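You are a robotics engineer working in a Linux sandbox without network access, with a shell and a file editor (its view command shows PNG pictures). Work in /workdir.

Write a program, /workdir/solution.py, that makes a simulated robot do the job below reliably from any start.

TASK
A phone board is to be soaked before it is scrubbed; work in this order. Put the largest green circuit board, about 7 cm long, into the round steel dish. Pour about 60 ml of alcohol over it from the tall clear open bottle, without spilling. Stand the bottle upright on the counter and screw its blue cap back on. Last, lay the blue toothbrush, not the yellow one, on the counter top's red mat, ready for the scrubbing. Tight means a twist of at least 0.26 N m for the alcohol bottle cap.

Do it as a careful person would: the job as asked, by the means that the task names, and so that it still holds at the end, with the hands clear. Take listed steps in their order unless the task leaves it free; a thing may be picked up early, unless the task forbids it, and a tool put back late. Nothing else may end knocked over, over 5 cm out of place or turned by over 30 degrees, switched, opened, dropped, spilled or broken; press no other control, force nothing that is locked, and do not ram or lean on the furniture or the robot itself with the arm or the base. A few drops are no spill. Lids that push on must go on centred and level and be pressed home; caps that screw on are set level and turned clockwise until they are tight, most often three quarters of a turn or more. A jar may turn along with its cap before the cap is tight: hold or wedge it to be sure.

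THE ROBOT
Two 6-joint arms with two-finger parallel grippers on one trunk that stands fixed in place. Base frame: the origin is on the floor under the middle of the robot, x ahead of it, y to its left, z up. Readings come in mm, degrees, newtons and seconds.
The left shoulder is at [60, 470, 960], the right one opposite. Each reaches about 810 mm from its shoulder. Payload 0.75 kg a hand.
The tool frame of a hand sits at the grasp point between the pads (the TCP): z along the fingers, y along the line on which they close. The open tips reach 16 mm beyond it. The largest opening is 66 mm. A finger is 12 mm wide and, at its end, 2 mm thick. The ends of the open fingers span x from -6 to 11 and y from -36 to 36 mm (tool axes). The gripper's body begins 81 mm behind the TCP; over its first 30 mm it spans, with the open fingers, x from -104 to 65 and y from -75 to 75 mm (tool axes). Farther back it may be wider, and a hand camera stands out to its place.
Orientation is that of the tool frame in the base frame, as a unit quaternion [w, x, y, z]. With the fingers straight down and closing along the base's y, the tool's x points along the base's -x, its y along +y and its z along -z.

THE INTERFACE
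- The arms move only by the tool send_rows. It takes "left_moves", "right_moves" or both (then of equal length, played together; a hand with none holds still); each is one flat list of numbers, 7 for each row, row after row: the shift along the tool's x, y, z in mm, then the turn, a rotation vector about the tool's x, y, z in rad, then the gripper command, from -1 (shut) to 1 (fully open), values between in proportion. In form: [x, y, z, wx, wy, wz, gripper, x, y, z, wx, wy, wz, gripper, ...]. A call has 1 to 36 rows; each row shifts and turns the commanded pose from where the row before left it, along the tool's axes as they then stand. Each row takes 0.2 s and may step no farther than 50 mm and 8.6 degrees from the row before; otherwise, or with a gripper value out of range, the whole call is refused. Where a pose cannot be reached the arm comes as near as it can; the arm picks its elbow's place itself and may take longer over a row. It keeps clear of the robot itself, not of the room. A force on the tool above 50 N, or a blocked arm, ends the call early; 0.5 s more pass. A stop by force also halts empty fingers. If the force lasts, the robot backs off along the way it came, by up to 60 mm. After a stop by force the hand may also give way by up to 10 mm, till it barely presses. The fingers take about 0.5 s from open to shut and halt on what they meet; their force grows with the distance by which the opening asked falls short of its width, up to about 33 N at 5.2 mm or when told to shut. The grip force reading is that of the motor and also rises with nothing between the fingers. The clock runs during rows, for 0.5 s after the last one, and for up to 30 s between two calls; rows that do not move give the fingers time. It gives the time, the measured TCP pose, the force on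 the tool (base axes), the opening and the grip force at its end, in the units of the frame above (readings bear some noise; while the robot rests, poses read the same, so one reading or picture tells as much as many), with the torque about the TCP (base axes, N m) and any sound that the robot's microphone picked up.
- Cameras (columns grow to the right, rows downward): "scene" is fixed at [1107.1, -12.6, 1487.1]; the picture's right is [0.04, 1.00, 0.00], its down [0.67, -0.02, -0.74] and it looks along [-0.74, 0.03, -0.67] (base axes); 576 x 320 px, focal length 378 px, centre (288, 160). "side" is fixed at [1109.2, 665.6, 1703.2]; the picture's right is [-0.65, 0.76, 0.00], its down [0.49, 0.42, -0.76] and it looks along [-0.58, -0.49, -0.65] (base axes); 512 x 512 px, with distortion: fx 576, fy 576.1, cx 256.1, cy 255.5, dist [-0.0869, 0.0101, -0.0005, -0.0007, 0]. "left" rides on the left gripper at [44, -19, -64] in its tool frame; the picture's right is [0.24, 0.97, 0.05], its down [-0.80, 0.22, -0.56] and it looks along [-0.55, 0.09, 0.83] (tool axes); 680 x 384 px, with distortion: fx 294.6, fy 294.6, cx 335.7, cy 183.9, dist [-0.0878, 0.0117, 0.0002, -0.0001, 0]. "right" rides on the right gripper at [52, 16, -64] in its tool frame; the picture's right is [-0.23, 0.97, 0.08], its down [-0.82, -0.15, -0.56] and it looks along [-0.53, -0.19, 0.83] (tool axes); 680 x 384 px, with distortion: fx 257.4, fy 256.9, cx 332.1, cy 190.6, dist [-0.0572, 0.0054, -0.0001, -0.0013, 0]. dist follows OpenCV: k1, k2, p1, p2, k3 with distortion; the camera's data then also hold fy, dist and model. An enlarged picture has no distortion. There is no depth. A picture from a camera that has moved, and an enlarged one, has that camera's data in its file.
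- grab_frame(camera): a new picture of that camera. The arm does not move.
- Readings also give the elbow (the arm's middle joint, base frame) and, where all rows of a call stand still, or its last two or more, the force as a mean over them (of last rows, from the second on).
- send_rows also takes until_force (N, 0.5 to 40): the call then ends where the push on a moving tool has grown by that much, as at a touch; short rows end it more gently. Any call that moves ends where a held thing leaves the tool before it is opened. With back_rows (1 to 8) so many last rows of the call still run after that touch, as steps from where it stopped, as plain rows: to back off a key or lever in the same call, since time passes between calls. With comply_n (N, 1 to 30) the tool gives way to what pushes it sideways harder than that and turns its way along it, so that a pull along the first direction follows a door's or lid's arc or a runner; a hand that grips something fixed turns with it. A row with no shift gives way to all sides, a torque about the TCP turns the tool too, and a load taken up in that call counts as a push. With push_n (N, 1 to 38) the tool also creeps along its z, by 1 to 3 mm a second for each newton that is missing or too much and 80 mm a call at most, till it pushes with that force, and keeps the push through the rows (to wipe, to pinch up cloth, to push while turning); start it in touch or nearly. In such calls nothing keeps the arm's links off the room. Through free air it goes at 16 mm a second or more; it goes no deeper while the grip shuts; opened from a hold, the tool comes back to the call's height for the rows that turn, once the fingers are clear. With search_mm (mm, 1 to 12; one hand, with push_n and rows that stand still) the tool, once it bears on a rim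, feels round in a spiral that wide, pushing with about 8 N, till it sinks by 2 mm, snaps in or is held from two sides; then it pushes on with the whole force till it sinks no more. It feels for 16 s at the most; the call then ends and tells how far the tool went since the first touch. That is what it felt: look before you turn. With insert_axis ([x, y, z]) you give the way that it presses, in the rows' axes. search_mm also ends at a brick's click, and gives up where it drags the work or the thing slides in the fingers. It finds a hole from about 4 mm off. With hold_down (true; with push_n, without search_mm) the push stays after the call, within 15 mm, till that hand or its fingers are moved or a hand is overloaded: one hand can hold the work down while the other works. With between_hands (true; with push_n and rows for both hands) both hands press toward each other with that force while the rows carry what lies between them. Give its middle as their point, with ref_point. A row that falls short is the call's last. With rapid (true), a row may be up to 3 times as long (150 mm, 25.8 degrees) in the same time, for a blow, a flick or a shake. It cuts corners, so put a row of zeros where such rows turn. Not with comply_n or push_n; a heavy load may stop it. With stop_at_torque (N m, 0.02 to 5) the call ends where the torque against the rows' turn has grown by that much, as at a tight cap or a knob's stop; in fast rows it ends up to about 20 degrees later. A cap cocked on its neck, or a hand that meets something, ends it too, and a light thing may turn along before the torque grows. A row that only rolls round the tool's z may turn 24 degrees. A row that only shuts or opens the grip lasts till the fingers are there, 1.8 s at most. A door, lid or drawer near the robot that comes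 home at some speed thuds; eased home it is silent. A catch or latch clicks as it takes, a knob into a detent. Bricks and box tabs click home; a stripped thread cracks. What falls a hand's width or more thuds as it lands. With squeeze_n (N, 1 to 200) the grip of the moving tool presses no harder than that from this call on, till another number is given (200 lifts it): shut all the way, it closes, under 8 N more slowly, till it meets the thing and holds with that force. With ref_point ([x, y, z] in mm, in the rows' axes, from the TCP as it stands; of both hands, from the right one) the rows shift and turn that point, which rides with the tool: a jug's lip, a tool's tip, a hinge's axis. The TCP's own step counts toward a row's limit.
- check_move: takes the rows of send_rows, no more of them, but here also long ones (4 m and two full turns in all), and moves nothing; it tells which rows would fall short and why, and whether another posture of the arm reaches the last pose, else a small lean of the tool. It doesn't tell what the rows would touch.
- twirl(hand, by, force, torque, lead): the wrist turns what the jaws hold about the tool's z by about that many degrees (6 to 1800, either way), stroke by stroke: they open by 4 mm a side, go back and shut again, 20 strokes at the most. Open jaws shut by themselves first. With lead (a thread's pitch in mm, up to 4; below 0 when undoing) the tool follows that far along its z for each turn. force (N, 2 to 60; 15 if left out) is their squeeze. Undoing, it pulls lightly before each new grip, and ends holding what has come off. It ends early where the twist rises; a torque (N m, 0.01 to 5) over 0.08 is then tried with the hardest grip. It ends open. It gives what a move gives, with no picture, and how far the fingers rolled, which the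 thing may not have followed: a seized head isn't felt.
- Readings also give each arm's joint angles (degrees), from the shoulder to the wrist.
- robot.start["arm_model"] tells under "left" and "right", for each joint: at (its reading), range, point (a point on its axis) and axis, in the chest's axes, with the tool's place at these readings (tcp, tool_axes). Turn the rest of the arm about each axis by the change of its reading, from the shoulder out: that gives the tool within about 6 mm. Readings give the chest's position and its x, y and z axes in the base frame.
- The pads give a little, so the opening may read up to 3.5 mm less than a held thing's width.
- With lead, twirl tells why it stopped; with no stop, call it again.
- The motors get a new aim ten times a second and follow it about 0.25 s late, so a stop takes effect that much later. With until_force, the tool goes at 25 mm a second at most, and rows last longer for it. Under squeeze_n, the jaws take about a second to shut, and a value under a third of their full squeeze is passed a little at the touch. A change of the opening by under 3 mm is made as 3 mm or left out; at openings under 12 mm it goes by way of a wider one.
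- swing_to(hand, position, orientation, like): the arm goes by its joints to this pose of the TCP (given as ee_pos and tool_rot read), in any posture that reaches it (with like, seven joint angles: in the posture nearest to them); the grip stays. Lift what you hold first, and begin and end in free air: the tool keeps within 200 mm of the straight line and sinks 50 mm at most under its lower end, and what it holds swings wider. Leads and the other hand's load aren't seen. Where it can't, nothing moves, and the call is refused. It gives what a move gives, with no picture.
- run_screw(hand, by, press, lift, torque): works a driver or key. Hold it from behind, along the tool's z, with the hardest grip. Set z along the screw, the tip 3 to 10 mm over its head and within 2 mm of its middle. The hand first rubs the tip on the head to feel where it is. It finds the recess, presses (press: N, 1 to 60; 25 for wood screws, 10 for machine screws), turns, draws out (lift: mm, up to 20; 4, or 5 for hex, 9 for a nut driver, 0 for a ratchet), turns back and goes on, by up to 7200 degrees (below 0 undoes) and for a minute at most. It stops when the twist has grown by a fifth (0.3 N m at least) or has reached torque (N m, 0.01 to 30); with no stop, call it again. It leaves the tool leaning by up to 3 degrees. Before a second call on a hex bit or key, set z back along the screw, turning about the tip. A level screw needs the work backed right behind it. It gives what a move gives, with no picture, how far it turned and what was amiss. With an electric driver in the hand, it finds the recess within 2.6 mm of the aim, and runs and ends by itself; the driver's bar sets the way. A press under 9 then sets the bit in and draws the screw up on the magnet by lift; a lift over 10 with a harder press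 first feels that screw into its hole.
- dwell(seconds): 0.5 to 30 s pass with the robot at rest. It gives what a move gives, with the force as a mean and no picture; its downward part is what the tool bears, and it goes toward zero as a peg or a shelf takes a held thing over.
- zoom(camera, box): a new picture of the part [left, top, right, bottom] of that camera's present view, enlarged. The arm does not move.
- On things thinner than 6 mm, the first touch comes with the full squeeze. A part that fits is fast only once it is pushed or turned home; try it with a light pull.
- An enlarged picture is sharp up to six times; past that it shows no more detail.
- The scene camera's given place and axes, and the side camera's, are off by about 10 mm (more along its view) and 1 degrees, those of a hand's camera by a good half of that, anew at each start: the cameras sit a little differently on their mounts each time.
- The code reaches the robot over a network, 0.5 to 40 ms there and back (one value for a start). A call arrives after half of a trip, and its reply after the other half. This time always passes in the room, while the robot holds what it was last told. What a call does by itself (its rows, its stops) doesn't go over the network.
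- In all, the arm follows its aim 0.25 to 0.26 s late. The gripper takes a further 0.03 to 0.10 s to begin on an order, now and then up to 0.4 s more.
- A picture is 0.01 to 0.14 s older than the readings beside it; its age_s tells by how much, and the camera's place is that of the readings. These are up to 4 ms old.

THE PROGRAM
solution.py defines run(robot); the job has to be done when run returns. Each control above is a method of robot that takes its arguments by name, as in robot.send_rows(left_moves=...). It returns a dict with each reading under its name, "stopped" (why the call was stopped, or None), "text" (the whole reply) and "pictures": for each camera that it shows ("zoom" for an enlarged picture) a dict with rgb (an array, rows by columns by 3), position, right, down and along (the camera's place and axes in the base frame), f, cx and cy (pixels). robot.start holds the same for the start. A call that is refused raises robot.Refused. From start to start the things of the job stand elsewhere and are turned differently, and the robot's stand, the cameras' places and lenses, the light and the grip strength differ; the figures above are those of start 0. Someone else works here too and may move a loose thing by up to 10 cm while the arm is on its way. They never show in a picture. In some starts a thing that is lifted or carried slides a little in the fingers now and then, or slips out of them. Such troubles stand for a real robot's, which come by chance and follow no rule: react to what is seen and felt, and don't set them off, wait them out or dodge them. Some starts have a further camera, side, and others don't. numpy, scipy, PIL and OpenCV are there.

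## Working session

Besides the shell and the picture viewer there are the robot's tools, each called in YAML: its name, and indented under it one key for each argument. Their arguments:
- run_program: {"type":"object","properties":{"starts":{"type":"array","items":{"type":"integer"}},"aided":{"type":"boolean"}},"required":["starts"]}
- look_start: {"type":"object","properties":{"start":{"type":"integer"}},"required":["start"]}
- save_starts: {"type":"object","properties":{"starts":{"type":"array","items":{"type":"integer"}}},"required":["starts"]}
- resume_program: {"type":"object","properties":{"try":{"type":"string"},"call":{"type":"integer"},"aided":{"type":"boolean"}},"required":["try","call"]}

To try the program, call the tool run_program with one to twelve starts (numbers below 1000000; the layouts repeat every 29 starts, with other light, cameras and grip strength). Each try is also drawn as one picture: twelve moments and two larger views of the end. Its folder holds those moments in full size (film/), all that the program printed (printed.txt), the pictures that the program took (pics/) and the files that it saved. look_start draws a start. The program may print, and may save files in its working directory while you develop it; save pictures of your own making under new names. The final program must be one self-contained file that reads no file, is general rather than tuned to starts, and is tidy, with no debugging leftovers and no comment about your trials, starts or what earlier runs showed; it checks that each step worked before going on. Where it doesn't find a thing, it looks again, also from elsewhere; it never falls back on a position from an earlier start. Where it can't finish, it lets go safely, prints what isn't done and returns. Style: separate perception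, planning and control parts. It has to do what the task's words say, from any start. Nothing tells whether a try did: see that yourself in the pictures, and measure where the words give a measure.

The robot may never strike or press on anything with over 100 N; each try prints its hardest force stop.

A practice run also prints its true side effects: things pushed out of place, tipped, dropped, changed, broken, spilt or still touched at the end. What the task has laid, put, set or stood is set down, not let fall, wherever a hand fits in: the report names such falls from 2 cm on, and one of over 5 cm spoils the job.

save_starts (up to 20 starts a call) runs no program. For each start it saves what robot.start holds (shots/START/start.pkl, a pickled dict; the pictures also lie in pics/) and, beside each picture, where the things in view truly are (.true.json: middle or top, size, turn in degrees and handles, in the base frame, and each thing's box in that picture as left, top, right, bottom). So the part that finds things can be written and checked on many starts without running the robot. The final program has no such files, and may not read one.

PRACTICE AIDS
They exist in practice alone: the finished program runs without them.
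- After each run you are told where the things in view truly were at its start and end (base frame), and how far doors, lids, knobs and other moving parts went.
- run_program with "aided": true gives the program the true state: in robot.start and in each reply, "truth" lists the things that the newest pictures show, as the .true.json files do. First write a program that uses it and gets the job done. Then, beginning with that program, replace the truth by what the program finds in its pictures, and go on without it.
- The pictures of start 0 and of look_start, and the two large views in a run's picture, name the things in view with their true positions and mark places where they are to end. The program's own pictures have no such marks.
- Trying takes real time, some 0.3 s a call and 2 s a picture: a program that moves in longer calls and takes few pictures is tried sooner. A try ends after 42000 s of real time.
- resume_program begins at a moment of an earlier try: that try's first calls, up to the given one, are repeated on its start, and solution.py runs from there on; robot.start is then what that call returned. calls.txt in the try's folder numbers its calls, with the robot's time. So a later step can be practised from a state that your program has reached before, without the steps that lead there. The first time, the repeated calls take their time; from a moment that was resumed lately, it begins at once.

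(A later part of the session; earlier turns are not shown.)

run_program:
  starts: [404,500,501,502,503,504,505,506,507,508]

```text
start 404: the program ran to its end; ended at 440 s after 247 calls; force stops 0; side effects: none; picture: runs/049_start404/film.png
truly, at the start (base frame, mm): donor board middle [388.0, 137.0, 773.0], turned -46.0 degrees; steel wash dish middle [350.0, -42.0, 792.0], turned -150.0 degrees; alcohol bottle middle [497.0, -183.0, 845.0], turned 105.0 degrees; repair counter top [666.0, 72.0, 771.0], turned 90.0 degrees; old toothbrush middle [393.0, -363.0, 778.0], turned -115.0 degrees; red heat mat top [612.0, -173.0, 773.0], turned 92.0 degrees; alcohol bottle cap middle [385.0, -220.0, 779.0], turned 94.0 degrees; black glue cap middle [585.0, 64.0, 782.0], turned -90.0 degrees; black glue tube middle [585.0, 26.0, 777.0], turned -90.0 degrees; clear glue cap middle [620.0, 64.0, 782.0], turned -90.0 degrees
truly, at the end (base frame, mm): donor board middle [356.0, -41.0, 777.0], turned 52.0 degrees; steel wash dish middle [350.0, -42.0, 792.0], turned -150.0 degrees; alcohol bottle middle [456.0, -80.0, 845.0], turned 149.0 degrees; repair counter top [666.0, 72.0, 771.0], turned 90.0 degrees; old toothbrush middle [607.0, -173.0, 780.0], turned -87.0 degrees; red heat mat top [611.0, -172.0, 773.0], turned 92.0 degrees; dispenser dish middle [638.0, -400.0, 869.0], slid to -0.0 (shut 0.0, open 5.0); alcohol bottle cap middle [456.0, -80.0, 914.0], turned -58.0 degrees; UV lamp plug middle [622.0, 419.0, 804.0], turned 90.0 degrees; cell charger plug middle [622.0, 331.0, 804.0], turned 90.0 degrees; hot-air station plug middle [626.0, -488.0, 804.0], turned 90.0 degrees; alcohol dispenser middle [638.0, -400.0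, 816.0], turned 64.0 degrees; screen warmer plug middle [622.0, 242.0, 804.0], turned 90.0 degrees; flux tub lid middle [671.0, -324.0, 801.0], turned 90.0 degrees
truly, parts that move: dispenser dish slides from 0 (shut) to 5 (open) mm: -0 at the start, -0 to -0 on the way, -0 at the end; earpiece drawer slides from 0 (shut) to 90 (open) mm: 0 at the start, 0 to 0 on the way, 0 at the end
Poured 60 ml.
Done.

start 500: the program ran to its end; ended at 420 s after 227 calls; force stops 0; side effects: none; picture: runs/049_start500/film.png
truly, at the start (base frame, mm): donor board middle [342.0, 322.0, 780.0], turned -36.0 degrees; steel wash dish middle [437.0, 199.0, 800.0], turned 137.0 degrees; alcohol bottle middle [405.0, -7.0, 852.0], turned 142.0 degrees; repair counter top [611.0, 165.0, 779.0], turned 94.0 degrees; old toothbrush middle [427.0, -358.0, 786.0], turned -56.0 degrees; red heat mat top [552.0, -79.0, 780.0], turned 93.0 degrees; alcohol bottle cap middle [362.0, -162.0, 786.0], turned 151.0 degrees; black glue cap middle [530.0, 156.0, 791.0], turned -86.0 degrees; black glue tube middle [533.0, 113.0, 786.0], turned -86.0 degrees; hex screwdriver middle [612.0, 142.0, 833.0], turned 94.0 degrees; clear glue cap middle [565.0, 159.0, 791.0], turned -86.0 degrees; screen warmer plug middle [555.0, 331.0, 811.0], turned 94.0 degrees; tripoint screwdriver middle [614.0, 119.0, 833.0], turned 94.0 degrees; star screwdriver middle [615.0, 95.0, 833.0], turned 94.0 degrees; clear glue tube middle [567.0, 115.0, 786.0], turned -86.0 degrees; cross screwdriver middle [614.0, 72.0, 833.0], turned 94.0 degrees
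truly, at the end (base frame, mm): donor board middle [436.0, 193.0, 784.0], turned -68.0 degrees; steel wash dish middle [437.0, 199.0, 800.0], turned 137.0 degrees; alcohol bottle middle [334.0, -42.0, 852.0], turned 127.0 degrees; repair counter top [611.0, 165.0, 779.0], turned 94.0 degrees; old toothbrush middle [548.0, -81.0, 788.0], turned -88.0 degrees; red heat mat top [552.0, -79.0, 780.0], turned 93.0 degrees; earpiece drawer middle [556.0, 601.0, 942.0], slid to 0.0 (shut 0.0, open 90.0); cell charger plug middle [549.0, 419.0, 811.0], turned 94.0 degrees; screen warmer plug middle [555.0, 331.0, 811.0], turned 94.0 degrees; UV lamp plug middle [543.0, 507.0, 811.0], turned 94.0 degrees; motor drawer middle [556.0, 601.0, 893.0], slid to 0.0 (shut 0.0, open 90.0); dispenser dish middle [610.0, -302.0, 877.0], slid to -0.0 (shut 0.0, open 5.0); sponge middle [547.0, -509.0, 795.0]; hot-air station plug middle [609.0, -397.0, 811.0], turned 94.0 degrees; ringer drawer middle [550.0, 682.0, 942.0], slid to 0.0 (shut 0.0, open 90.0); shield drawer middle [556.0, 601.0, 844.0], slid to 0.0 (shut 0.0, open 90.0)
truly, parts that move: earpiece drawer slides from 0 (shut) to 90 (open) mm: 0 at the start, 0 to 0 on the way, 0 at the end; motor drawer slides from 0 (shut) to 90 (open) mm: 0 at the start, 0 to 0 on the way, 0 at the end; ringer drawer slides from 0 (shut) to 90 (open) mm: 0 at the start, 0 to 0 on the way, 0 at the end; shield drawer slides from 0 (shut) to 90 (open) mm: 0 at the start, 0 to 0 on the way, 0 at the end; usb drawer slides from 0 (shut) to 90 (open) mm: 0 at the start, 0 to 0 on the way, 0 at the end; dispenser dish slides from 0 (shut) to 5 (open) mm: -0 at the start, -0 to -0 on the way, -0 at the end; sim tray drawer slides from 0 (shut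) to 90 (open) mm: 0 at the start, 0 to 0 on the way, 0 at the end
Poured 58 ml.
Done.

start 501: the program ran to its end; ended at 420 s after 224 calls; force stops 0; side effects: none; picture: runs/049_start501/film.png
truly, at the start (base frame, mm): donor board middle [410.0, 356.0, 779.0], turned -93.0 degrees; steel wash dish middle [403.0, 128.0, 798.0], turned 18.0 degrees; alcohol bottle middle [496.0, -17.0, 851.0], turned 29.0 degrees; repair counter top [702.0, 158.0, 777.0], turned 92.0 degrees; old toothbrush middle [509.0, -216.0, 784.0], turned 80.0 degrees; red heat mat top [645.0, -88.0, 779.0], turned 96.0 degrees; alcohol bottle cap middle [439.0, -161.0, 785.0], turned 32.0 degrees; black glue cap middle [621.0, 153.0, 790.0], turned -88.0 degrees; dispenser dish middle [689.0, -321.0, 875.0], slid to -0.0 (shut 0.0, open 5.0); black glue tube middle [622.0, 108.0, 784.0], turned -88.0 degrees
truly, at the end (base frame, mm): donor board middle [397.0, 125.0, 783.0], turned -90.0 degrees; steel wash dish middle [403.0, 128.0, 798.0], turned 17.0 degrees; alcohol bottle middle [388.0, -55.0, 851.0], turned 41.0 degrees; repair counter top [702.0, 158.0, 777.0], turned 92.0 degrees; old toothbrush middle [642.0, -85.0, 786.0], turned -85.0 degrees; red heat mat top [643.0, -88.0, 779.0], turned 96.0 degrees; alcohol bottle cap middle [388.0, -55.0, 921.0], turned -125.0 degrees; earpiece drawer middle [663.0, 596.0, 941.0], slid to -0.0 (shut 0.0, open 90.0); cell charger plug middle [650.0, 414.0, 810.0], turned 92.0 degrees; screen warmer plug middle [652.0, 325.0, 810.0], turned 92.0 degrees; UV lamp plug middle [647.0, 502.0, 810.0], turned 92.0 degrees; dispenser dish middle [689.0, -321.0, 875.0], slid to -0.0 (shut 0.0, open 5.0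); motor drawer middle [663.0, 596.0, 892.0], slid to 0.0 (shut 0.0, open 90.0); hot-air station plug middle [679.0, -403.0, 810.0], turned 92.0 degrees; sponge middle [645.0, -508.0, 793.0]; ringer drawer middle [661.0, 677.0, 941.0], slid to 0.0 (shut 0.0, open 90.0)
truly, parts that move: dispenser dish slides from 0 (shut) to 5 (open) mm: -0 at the start, -0 to -0 on the way, -0 at the end; earpiece drawer slides from 0 (shut) to 90 (open) mm: -0 at the start, -0 to -0 on the way, -0 at the end; motor drawer slides from 0 (shut) to 90 (open) mm: 0 at the start, 0 to 0 on the way, 0 at the end; ringer drawer slides from 0 (shut) to 90 (open) mm: 0 at the start, 0 to 0 on the way, 0 at the end; shield drawer slides from 0 (shut) to 90 (open) mm: 0 at the start, 0 to 0 on the way, 0 at the end; usb drawer slides from 0 (shut) to 90 (open) mm: 0 at the start, 0 to 0 on the way, 0 at the end; sim tray drawer slides from 0 (shut) to 90 (open) mm: 0 at the start, 0 to 0 on the way, 0 at the end
Poured 55 ml.
Done.

start 502: the program ran to its end; ended at 479 s after 266 calls; force stops 0; side effects: none; picture: runs/049_start502/film.png
truly, at the start (base frame, mm): donor board middle [337.0, 173.0, 783.0], turned 160.0 degrees; steel wash dish middle [442.0, 118.0, 802.0], turned 89.0 degrees; alcohol bottle middle [514.0, -62.0, 855.0], turned -145.0 degrees; repair counter top [665.0, 81.0, 781.0], turned 89.0 degrees; old toothbrush middle [402.0, -349.0, 788.0], turned -86.0 degrees; red heat mat top [609.0, -161.0, 783.0], turned 89.0 degrees; alcohol bottle cap middle [374.0, -213.0, 789.0], turned 61.0 degrees; black glue cap middle [584.0, 81.0, 794.0], turned -91.0 degrees; black glue tube middle [583.0, 35.0, 788.0], turned -91.0 degrees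; clear glue cap middle [619.0, 80.0, 794.0], turned -91.0 degrees; screen warmer plug middle [623.0, 251.0, 814.0], turned 89.0 degrees; clear glue tube middle [618.0, 35.0, 788.0], turned -91.0 degrees; hex screwdriver middle [662.0, 53.0, 831.0], turned 89.0 degrees; tripoint screwdriver middle [664.0, 35.0, 831.0], turned 89.0 degrees; star screwdriver middle [663.0, 12.0, 831.0], turned 89.0 degrees; cross screwdriver middle [661.0, -9.0, 831.0], turned 89.0 degrees
truly, at the end (base frame, mm): donor board middle [442.0, 123.0, 787.0], turned 160.0 degrees; steel wash dish middle [442.0, 118.0, 802.0], turned 89.0 degrees; alcohol bottle middle [373.0, -95.0, 855.0], turned -148.0 degrees; repair counter top [665.0, 81.0, 781.0], turned 89.0 degrees; old toothbrush middle [606.0, -159.0, 790.0], turned -93.0 degrees; red heat mat top [609.0, -161.0, 783.0], turned 89.0 degrees; alcohol bottle cap middle [373.0, -95.0, 925.0], turned -42.0 degrees; earpiece drawer middle [647.0, 521.0, 945.0], slid to -0.0 (shut 0.0, open 90.0); dispenser dish middle [640.0, -393.0, 879.0], slid to -0.0 (shut 0.0, open 5.0); motor drawer middle [647.0, 521.0, 896.0], slid to 0.0 (shut 0.0, open 90.0); UV lamp plug middle [626.0, 428.0, 814.0], turned 89.0 degrees; hot-air station plug middle [617.0, -478.0, 814.0], turned 89.0 degrees; cell charger plug middle [625.0, 340.0, 814.0], turned 89.0 degrees; sponge middle [540.0, -574.0, 797.0]; alcohol dispenser middle [640.0, -393.0, 826.0], turned 93.0 degrees; screen warmer plug middle [623.0, 251.0, 814.0], turned 89.0 degrees
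truly, parts that move: earpiece drawer slides from 0 (shut) to 90 (open) mm: -0 at the start, -0 to -0 on the way, -0 at the end; motor drawer slides from 0 (shut) to 90 (open) mm: 0 at the start, 0 to 0 on the way, 0 at the end; dispenser dish slides from 0 (shut) to 5 (open) mm: -0 at the start, -0 to -0 on the way, -0 at the end
Trouble: the board isn't where it was.
Poured 61 ml.
Trouble: the right arm stopped: stopped in row 7 (right hand): the held thing left the tool; the commanded pose is now the measured one.
Done.

start 503: the program ran to its end; ended at 424 s after 225 calls; force stops 0; side effects: none; picture: runs/049_start503/film.png
truly, at the start (base frame, mm): donor board middle [366.0, 284.0, 787.0], turned 117.0 degrees; steel wash dish middle [340.0, 104.0, 806.0], turned 68.0 degrees; alcohol bottle middle [501.0, -96.0, 859.0], turned 49.0 degrees; repair counter top [638.0, 171.0, 785.0], turned 93.0 degrees; old toothbrush middle [445.0, -249.0, 792.0], turned -100.0 degrees; red heat mat top [600.0, -74.0, 787.0], turned 93.0 degrees; alcohol bottle cap middle [369.0, -146.0, 793.0], turned 136.0 degrees; black glue cap middle [557.0, 164.0, 798.0], turned -87.0 degrees; black glue tube middle [560.0, 120.0, 792.0], turned -87.0 degrees; clear glue cap middle [592.0, 166.0, 798.0], turned -87.0 degrees; hex screwdriver middle [637.0, 149.0, 840.0], turned 93.0 degrees; clear glue tube middle [595.0, 122.0, 792.0], turned -87.0 degrees
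truly, at the end (base frame, mm): donor board middle [346.0, 107.0, 791.0], turned 111.0 degrees; steel wash dish middle [341.0, 104.0, 806.0], turned 68.0 degrees; alcohol bottle middle [395.0, -26.0, 859.0], turned 72.0 degrees; repair counter top [638.0, 171.0, 785.0], turned 93.0 degrees; old toothbrush middle [600.0, -76.0, 794.0], turned -87.0 degrees; red heat mat top [600.0, -74.0, 787.0], turned 93.0 degrees; earpiece drawer middle [587.0, 608.0, 949.0], slid to 0.0 (shut 0.0, open 90.0); cell charger plug middle [579.0, 426.0, 818.0], turned 93.0 degrees; screen warmer plug middle [584.0, 338.0, 818.0], turned 93.0 degrees; UV lamp plug middle [573.0, 514.0, 818.0], turned 93.0 degrees; dispenser dish middle [638.0, -301.0, 883.0], slid to -0.0 (shut 0.0, open 5.0); motor drawer middle [587.0, 608.0, 900.0], slid to 0.0 (shut 0.0, open 90.0); hot-air station plug middle [632.0, -390.0, 818.0], turned 93.0 degrees; sponge middle [588.0, -507.0, 801.0]; ringer drawer middle [582.0, 689.0, 949.0], slid to 0.0 (shut 0.0, open 90.0); shield drawer middle [587.0, 608.0, 851.0], slid to 0.0 (shut 0.0, open 90.0)
truly, parts that move: earpiece drawer slides from 0 (shut) to 90 (open) mm: 0 at the start, 0 to 0 on the way, 0 at the end; motor drawer slides from 0 (shut) to 90 (open) mm: 0 at the start, 0 to 0 on the way, 0 at the end; shield drawer slides from 0 (shut) to 90 (open) mm: 0 at the start, 0 to 0 on the way, 0 at the end; ringer drawer slides from 0 (shut) to 90 (open) mm: 0 at the start, 0 to 0 on the way, 0 at the end; usb drawer slides from 0 (shut) to 90 (open) mm: 0 at the start, 0 to 0 on the way, 0 at the end; dispenser dish slides from 0 (shut) to 5 (open) mm: -0 at the start, -0 to -0 on the way, -0 at the end; sim tray drawer slides from 0 (shut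) to 90 (open) mm: 0 at the start, 0 to 0 on the way, 0 at the end
Poured 61 ml.
Done.

start 504: the program ran to its end; ended at 470 s after 254 calls; force stops 0; side effects: none; picture: runs/049_start504/film.png
truly, at the start (base frame, mm): donor board middle [319.0, 292.0, 782.0], turned 138.0 degrees; steel wash dish middle [350.0, 52.0, 802.0], turned -131.0 degrees; alcohol bottle middle [470.0, -124.0, 854.0], turned -13.0 degrees; repair counter top [653.0, 88.0, 780.0], turned 96.0 degrees; old toothbrush middle [486.0, -306.0, 787.0], turned -84.0 degrees; red heat mat top [625.0, -161.0, 782.0], turned 97.0 degrees; alcohol bottle cap middle [400.0, -231.0, 788.0], turned 74.0 degrees; black glue cap middle [573.0, 76.0, 793.0], turned -84.0 degrees; black glue tube middle [577.0, 32.0, 788.0], turned -84.0 degrees; clear glue cap middle [607.0, 80.0, 793.0], turned -84.0 degrees; screen warmer plug middle [591.0, 251.0, 813.0], turned 96.0 degrees; hex screwdriver middle [653.0, 61.0, 833.0], turned 96.0 degrees; clear glue tube middle [612.0, 36.0, 788.0], turned -84.0 degrees; dispenser dish middle [677.0, -380.0, 879.0], slid to -0.0 (shut 0.0, open 5.0); tripoint screwdriver middle [658.0, 42.0, 833.0], turned 96.0 degrees; star screwdriver middle [661.0, 18.0, 833.0], turned 96.0 degrees
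truly, at the end (base frame, mm): donor board middle [356.0, 54.0, 786.0], turned 87.0 degrees; steel wash dish middle [350.0, 52.0, 802.0], turned -131.0 degrees; alcohol bottle middle [414.0, -106.0, 854.0], turned -72.0 degrees; repair counter top [653.0, 88.0, 780.0], turned 96.0 degrees; old toothbrush middle [624.0, -162.0, 789.0], turned -84.0 degrees; red heat mat top [626.0, -161.0, 782.0], turned 97.0 degrees; earpiece drawer middle [581.0, 521.0, 944.0], slid to 0.0 (shut 0.0, open 90.0); motor drawer middle [581.0, 521.0, 895.0], slid to 0.0 (shut 0.0, open 90.0); ringer drawer middle [572.0, 602.0, 944.0], slid to 0.0 (shut 0.0, open 90.0); alcohol bottle cap middle [414.0, -106.0, 924.0], turned -45.0 degrees; UV lamp plug middle [572.0, 427.0, 813.0], turned 96.0 degrees; cell charger plug middle [581.0, 339.0, 813.0], turned 96.0 degrees; shield drawer middle [581.0, 521.0, 846.0], slid to 0.0 (shut 0.0, open 90.0); usb drawer middle [572.0, 602.0, 895.0], slid to 0.0 (shut 0.0, open 90.0); rear cam drawer middle [563.0, 682.0, 944.0], slid to 0.0 (shut 0.0, open 90.0); memory drawer middle [572.0, 602.0, 846.0], slid to 0.0 (shut 0.0, open 90.0)
truly, parts that move: dispenser dish slides from 0 (shut) to 5 (open) mm: -0 at the start, -0 to -0 on the way, -0 at the end; earpiece drawer slides from 0 (shut) to 90 (open) mm: 0 at the start, 0 to 0 on the way, 0 at the end; motor drawer slides from 0 (shut) to 90 (open) mm: 0 at the start, 0 to 0 on the way, 0 at the end; ringer drawer slides from 0 (shut) to 90 (open) mm: 0 at the start, 0 to 0 on the way, 0 at the end; shield drawer slides from 0 (shut) to 90 (open) mm: 0 at the start, 0 to 0 on the way, 0 at the end; usb drawer slides from 0 (shut) to 90 (open) mm: 0 at the start, 0 to 0 on the way,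 0 at the end; rear cam drawer slides from 0 (shut) to 90 (open) mm: 0 at the start, 0 to 0 on the way, 0 at the end; memory drawer slides from 0 (shut) to 90 (open) mm: 0 at the start, 0 to 0 on the way, 0 at the end
Trouble: the left arm stopped: stopped in row 9 (left hand): the held thing left the tool; the commanded pose is now the measured one.
Poured 61 ml.
Done.

start 505: the program ran to its end; ended at 454 s after 233 calls; force stops 0; side effects: none; picture: runs/049_start505/film.png
truly, at the start (base frame, mm): donor board middle [323.0, 161.0, 790.0], turned 72.0 degrees; steel wash dish middle [384.0, 3.0, 809.0], turned -156.0 degrees; alcohol bottle middle [511.0, -104.0, 862.0], turned -121.0 degrees; repair counter top [664.0, 149.0, 788.0], turned 95.0 degrees; old toothbrush middle [561.0, -348.0, 795.0], turned -69.0 degrees; red heat mat top [624.0, -100.0, 790.0], turned 100.0 degrees; alcohol bottle cap middle [416.0, -175.0, 796.0], turned 45.0 degrees; black glue cap middle [583.0, 135.0, 799.0], turned -85.0 degrees; black glue tube middle [586.0, 95.0, 794.0], turned -85.0 degrees; clear glue cap middle [618.0, 138.0, 799.0], turned -85.0 degrees; clear glue tube middle [621.0, 98.0, 794.0], turned -85.0 degrees; hex screwdriver middle [663.0, 120.0, 837.0], turned 95.0 degrees
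truly, at the end (base frame, mm): donor board middle [392.0, 2.0, 793.0], turned 68.0 degrees; steel wash dish middle [384.0, 3.0, 809.0], turned -156.0 degrees; alcohol bottle middle [493.0, -130.0, 862.0], turned -121.0 degrees; repair counter top [664.0, 149.0, 788.0], turned 95.0 degrees; old toothbrush middle [626.0, -99.0, 797.0], turned 112.0 degrees; red heat mat top [624.0, -100.0, 790.0], turned 100.0 degrees; earpiece drawer middle [602.0, 584.0, 951.0], slid to -0.0 (shut 0.0, open 90.0); alcohol bottle cap middle [493.0, -130.0, 931.0], turned 157.0 degrees; cell charger plug middle [598.0, 402.0, 821.0], turned 95.0 degrees; UV lamp plug middle [591.0, 490.0, 821.0], turned 95.0 degrees; motor drawer middle [602.0, 584.0, 902.0], slid to 0.0 (shut 0.0, open 90.0); screen warmer plug middle [605.0, 313.0, 821.0], turned 95.0 degrees; ringer drawer middle [595.0, 665.0, 951.0], slid to 0.0 (shut 0.0, open 90.0); shield drawer middle [602.0, 584.0, 853.0], slid to 0.0 (shut 0.0, open 90.0); dispenser dish middle [685.0, -327.0, 886.0], slid to -0.0 (shut 0.0, open 5.0); hot-air station plug middle [670.0, -413.0, 821.0], turned 95.0 degrees
truly, parts that move: earpiece drawer slides from 0 (shut) to 90 (open) mm: -0 at the start, -0 to -0 on the way, -0 at the end; motor drawer slides from 0 (shut) to 90 (open) mm: 0 at the start, 0 to 0 on the way, 0 at the end; ringer drawer slides from 0 (shut) to 90 (open) mm: 0 at the start, 0 to 0 on the way, 0 at the end; shield drawer slides from 0 (shut) to 90 (open) mm: 0 at the start, 0 to 0 on the way, 0 at the end; sim tray drawer slides from 0 (shut) to 90 (open) mm: 0 at the start, 0 to 0 on the way, 0 at the end; dispenser dish slides from 0 (shut) to 5 (open) mm: -0 at the start, -0 to -0 on the way, -0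 at the end
Poured 59 ml.
Done.

start 506: the program ran to its end; ended at 483 s after 251 calls; force stops 0; side effects: none; picture: runs/049_start506/film.png
truly, at the start (base frame, mm): donor board middle [291.0, 327.0, 788.0], turned 96.0 degrees; steel wash dish middle [388.0, 32.0, 807.0], turned -44.0 degrees; alcohol bottle middle [462.0, -105.0, 860.0], turned 128.0 degrees; repair counter top [628.0, 185.0, 786.0], turned 96.0 degrees; old toothbrush middle [522.0, -336.0, 793.0], turned -78.0 degrees; red heat mat top [594.0, -62.0, 788.0], turned 101.0 degrees; alcohol bottle cap middle [397.0, -138.0, 794.0], turned 73.0 degrees; black glue cap middle [547.0, 173.0, 799.0], turned -84.0 degrees; black glue tube middle [552.0, 130.0, 793.0], turned -84.0 degrees; clear glue cap middle [582.0, 177.0, 799.0], turned -84.0 degrees; hex screwdriver middle [628.0, 161.0, 844.0], turned 96.0 degrees; clear glue tube middle [587.0, 134.0, 793.0], turned -84.0 degrees; tripoint screwdriver middle [633.0, 141.0, 844.0], turned 96.0 degrees; star screwdriver middle [635.0, 117.0, 844.0], turned 96.0 degrees; cross screwdriver middle [635.0, 90.0, 844.0], turned 96.0 degrees; screwdriver block middle [633.0, 128.0, 808.0], turned 96.0 degrees
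truly, at the end (base frame, mm): donor board middle [394.0, 37.0, 792.0], turned 98.0 degrees; steel wash dish middle [388.0, 32.0, 807.0], turned -44.0 degrees; alcohol bottle middle [338.0, -55.0, 860.0], turned 150.0 degrees; repair counter top [628.0, 185.0, 786.0], turned 96.0 degrees; old toothbrush middle [594.0, -62.0, 795.0], turned 101.0 degrees; red heat mat top [594.0, -62.0, 788.0], turned 101.0 degrees; earpiece drawer middle [557.0, 619.0, 950.0], slid to -0.0 (shut 0.0, open 90.0); cell charger plug middle [557.0, 437.0, 819.0], turned 96.0 degrees; screen warmer plug middle [566.0, 349.0, 819.0], turned 96.0 degrees; UV lamp plug middle [548.0, 525.0, 819.0], turned 96.0 degrees; motor drawer middle [557.0, 619.0, 901.0], slid to 0.0 (shut 0.0, open 90.0); alcohol bottle cap middle [338.0, -55.0, 930.0], turned 93.0 degrees; dispenser dish middle [646.0, -288.0, 885.0], slid to -0.0 (shut 0.0, open 5.0); sponge middle [590.0, -471.0, 803.0]; shield drawer middle [557.0, 619.0, 852.0], slid to 0.0 (shut 0.0, open 90.0); hot-air station plug middle [648.0, -376.0, 819.0], turned 96.0 degrees
truly, parts that move: earpiece drawer slides from 0 (shut) to 90 (open) mm: -0 at the start, -0 to -0 on the way, -0 at the end; motor drawer slides from 0 (shut) to 90 (open) mm: 0 at the start, 0 to 0 on the way, 0 at the end; dispenser dish slides from 0 (shut) to 5 (open) mm: -0 at the start, -0 to -0 on the way, -0 at the end; shield drawer slides from 0 (shut) to 90 (open) mm: 0 at the start, 0 to 0 on the way, 0 at the end
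Trouble: the left hand missed the board.
Trouble: the board isn't where it was.
Poured 59 ml.
Done.

start 507: the program ran to its end; ended at 615 s after 315 calls; force stops 0; side effects: wash dish was pushed out of place; picture: runs/049_start507/film.png
truly, at the start (base frame, mm): donor board middle [366.0, 77.0, 789.0], turned 97.0 degrees; steel wash dish middle [451.0, 150.0, 809.0], turned -109.0 degrees; alcohol bottle middle [488.0, -63.0, 862.0], turned 82.0 degrees; repair counter top [634.0, 113.0, 788.0], turned 92.0 degrees; old toothbrush middle [461.0, -316.0, 795.0], turned -2.0 degrees; red heat mat top [588.0, -131.0, 789.0], turned 92.0 degrees; alcohol bottle cap middle [357.0, -181.0, 796.0], turned 150.0 degrees; black glue cap middle [552.0, 104.0, 799.0], turned -88.0 degrees; black glue tube middle [554.0, 64.0, 794.0], turned -88.0 degrees; clear glue cap middle [587.0, 105.0, 799.0], turned -88.0 degrees; clear glue tube middle [589.0, 65.0, 794.0], turned -88.0 degrees; hex screwdriver middle [633.0, 85.0, 838.0], turned 92.0 degrees; tripoint screwdriver middle [635.0, 66.0, 838.0], turned 92.0 degrees; star screwdriver middle [633.0, 43.0, 838.0], turned 92.0 degrees; cross screwdriver middle [633.0, 23.0, 838.0], turned 92.0 degrees; screen warmer plug middle [585.0, 281.0, 820.0], turned 92.0 degrees
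truly, at the end (base frame, mm): donor board middle [437.0, 342.0, 793.0], turned 83.0 degrees; steel wash dish middle [431.0, 346.0, 809.0], turned -124.0 degrees; alcohol bottle middle [488.0, -65.0, 862.0], turned 75.0 degrees; repair counter top [634.0, 113.0, 788.0], turned 92.0 degrees; old toothbrush middle [461.0, -316.0, 795.0], turned -2.0 degrees; red heat mat top [588.0, -131.0, 789.0], turned 92.0 degrees; earpiece drawer middle [596.0, 551.0, 951.0], slid to 0.0 (shut 0.0, open 90.0); motor drawer middle [596.0, 551.0, 902.0], slid to 0.0 (shut 0.0, open 90.0); dispenser dish middle [624.0, -369.0, 886.0], slid to -0.0 (shut 0.0, open 5.0); cell charger plug middle [582.0, 370.0, 820.0], turned 92.0 degrees; UV lamp plug middle [580.0, 458.0, 820.0], turned 92.0 degrees; alcohol bottle cap middle [357.0, -181.0, 796.0], turned 150.0 degrees; screen warmer plug middle [585.0, 281.0, 820.0], turned 92.0 degrees; hot-air station plug middle [609.0, -448.0, 820.0], turned 92.0 degrees; sponge middle [548.0, -525.0, 804.0]; shield drawer middle [596.0, 551.0, 853.0], slid to 0.0 (shut 0.0, open 90.0)
truly, parts that move: earpiece drawer slides from 0 (shut) to 90 (open) mm: 0 at the start, 0 to 0 on the way, 0 at the end; motor drawer slides from 0 (shut) to 90 (open) mm: 0 at the start, 0 to 0 on the way, 0 at the end; shield drawer slides from 0 (shut) to 90 (open) mm: 0 at the start, 0 to 0 on the way, 0 at the end; sim tray drawer slides from 0 (shut) to 90 (open) mm: 0 at the start, 0 to 0 on the way, 0 at the end; dispenser dish slides from 0 (shut) to 5 (open) mm: -0 at the start, -0 to -0 on the way, -0 at the end
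Trouble: the level in the bottle can't be seen.
Trouble: the level in the bottle can't be seen.
Trouble: the dish isn't where it was.
Trouble: the dish is nowhere to be seen.
Trouble: the dish is nowhere to be seen.
Trouble: the dish is nowhere to be seen.
Trouble: the dish is nowhere to be seen.
Trouble: the dish is nowhere to be seen.
Not done: pour the alcohol over it; stand the bottle on the counter; screw its cap on; lay the blue toothbrush on the mat.

start 508: the program ran to its end; ended at 421 s after 229 calls; force stops 0; side effects: none; picture: runs/049_start508/film.png
truly, at the start (base frame, mm): donor board middle [473.0, 249.0, 782.0], turned -53.0 degrees; steel wash dish middle [394.0, -22.0, 801.0], turned -47.0 degrees; alcohol bottle middle [489.0, -159.0, 854.0], turned 66.0 degrees; repair counter top [704.0, 105.0, 780.0], turned 87.0 degrees; old toothbrush middle [472.0, -413.0, 787.0], turned -119.0 degrees; red heat mat top [617.0, -140.0, 782.0], turned 91.0 degrees; alcohol bottle cap middle [421.0, -173.0, 788.0], turned 57.0 degrees; black glue cap middle [622.0, 101.0, 791.0], turned -93.0 degrees; black glue tube middle [621.0, 62.0, 786.0], turned -93.0 degrees; clear glue cap middle [657.0, 100.0, 791.0], turned -93.0 degrees; clear glue tube middle [656.0, 60.0, 786.0], turned -93.0 degrees; hex screwdriver middle [696.0, 106.0, 834.0], turned 91.0 degrees; tripoint screwdriver middle [700.0, 83.0, 834.0], turned 91.0 degrees; cross screwdriver middle [698.0, 36.0, 834.0], turned 91.0 degrees; star screwdriver middle [700.0, 58.0, 834.0], turned 91.0 degrees; dispenser dish middle [651.0, -361.0, 878.0], slid to -0.0 (shut 0.0, open 5.0)
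truly, at the end (base frame, mm): donor board middle [402.0, -24.0, 786.0], turned 49.0 degrees; steel wash dish middle [394.0, -21.0, 801.0], turned -47.0 degrees; alcohol bottle middle [489.0, -111.0, 854.0], turned 81.0 degrees; repair counter top [704.0, 105.0, 780.0], turned 87.0 degrees; old toothbrush middle [613.0, -141.0, 789.0], turned -87.0 degrees; red heat mat top [615.0, -140.0, 782.0], turned 90.0 degrees; alcohol bottle cap middle [489.0, -111.0, 923.0], turned 135.0 degrees; dispenser dish middle [651.0, -361.0, 878.0], slid to -0.0 (shut 0.0, open 5.0); hot-air station plug middle [640.0, -453.0, 813.0], turned 87.0 degrees; alcohol dispenser middle [651.0, -361.0, 825.0], turned 55.0 degrees; sponge middle [603.0, -550.0, 796.0]; cell charger plug middle [671.0, 365.0, 813.0], turned 87.0 degrees; UV lamp plug middle [675.0, 453.0, 813.0], turned 87.0 degrees; screen warmer plug middle [667.0, 276.0, 813.0], turned 87.0 degrees
truly, parts that move: dispenser dish slides from 0 (shut) to 5 (open) mm: -0 at the start, -0 to -0 on the way, -0 at the end
Poured 62 ml.
Done.
```

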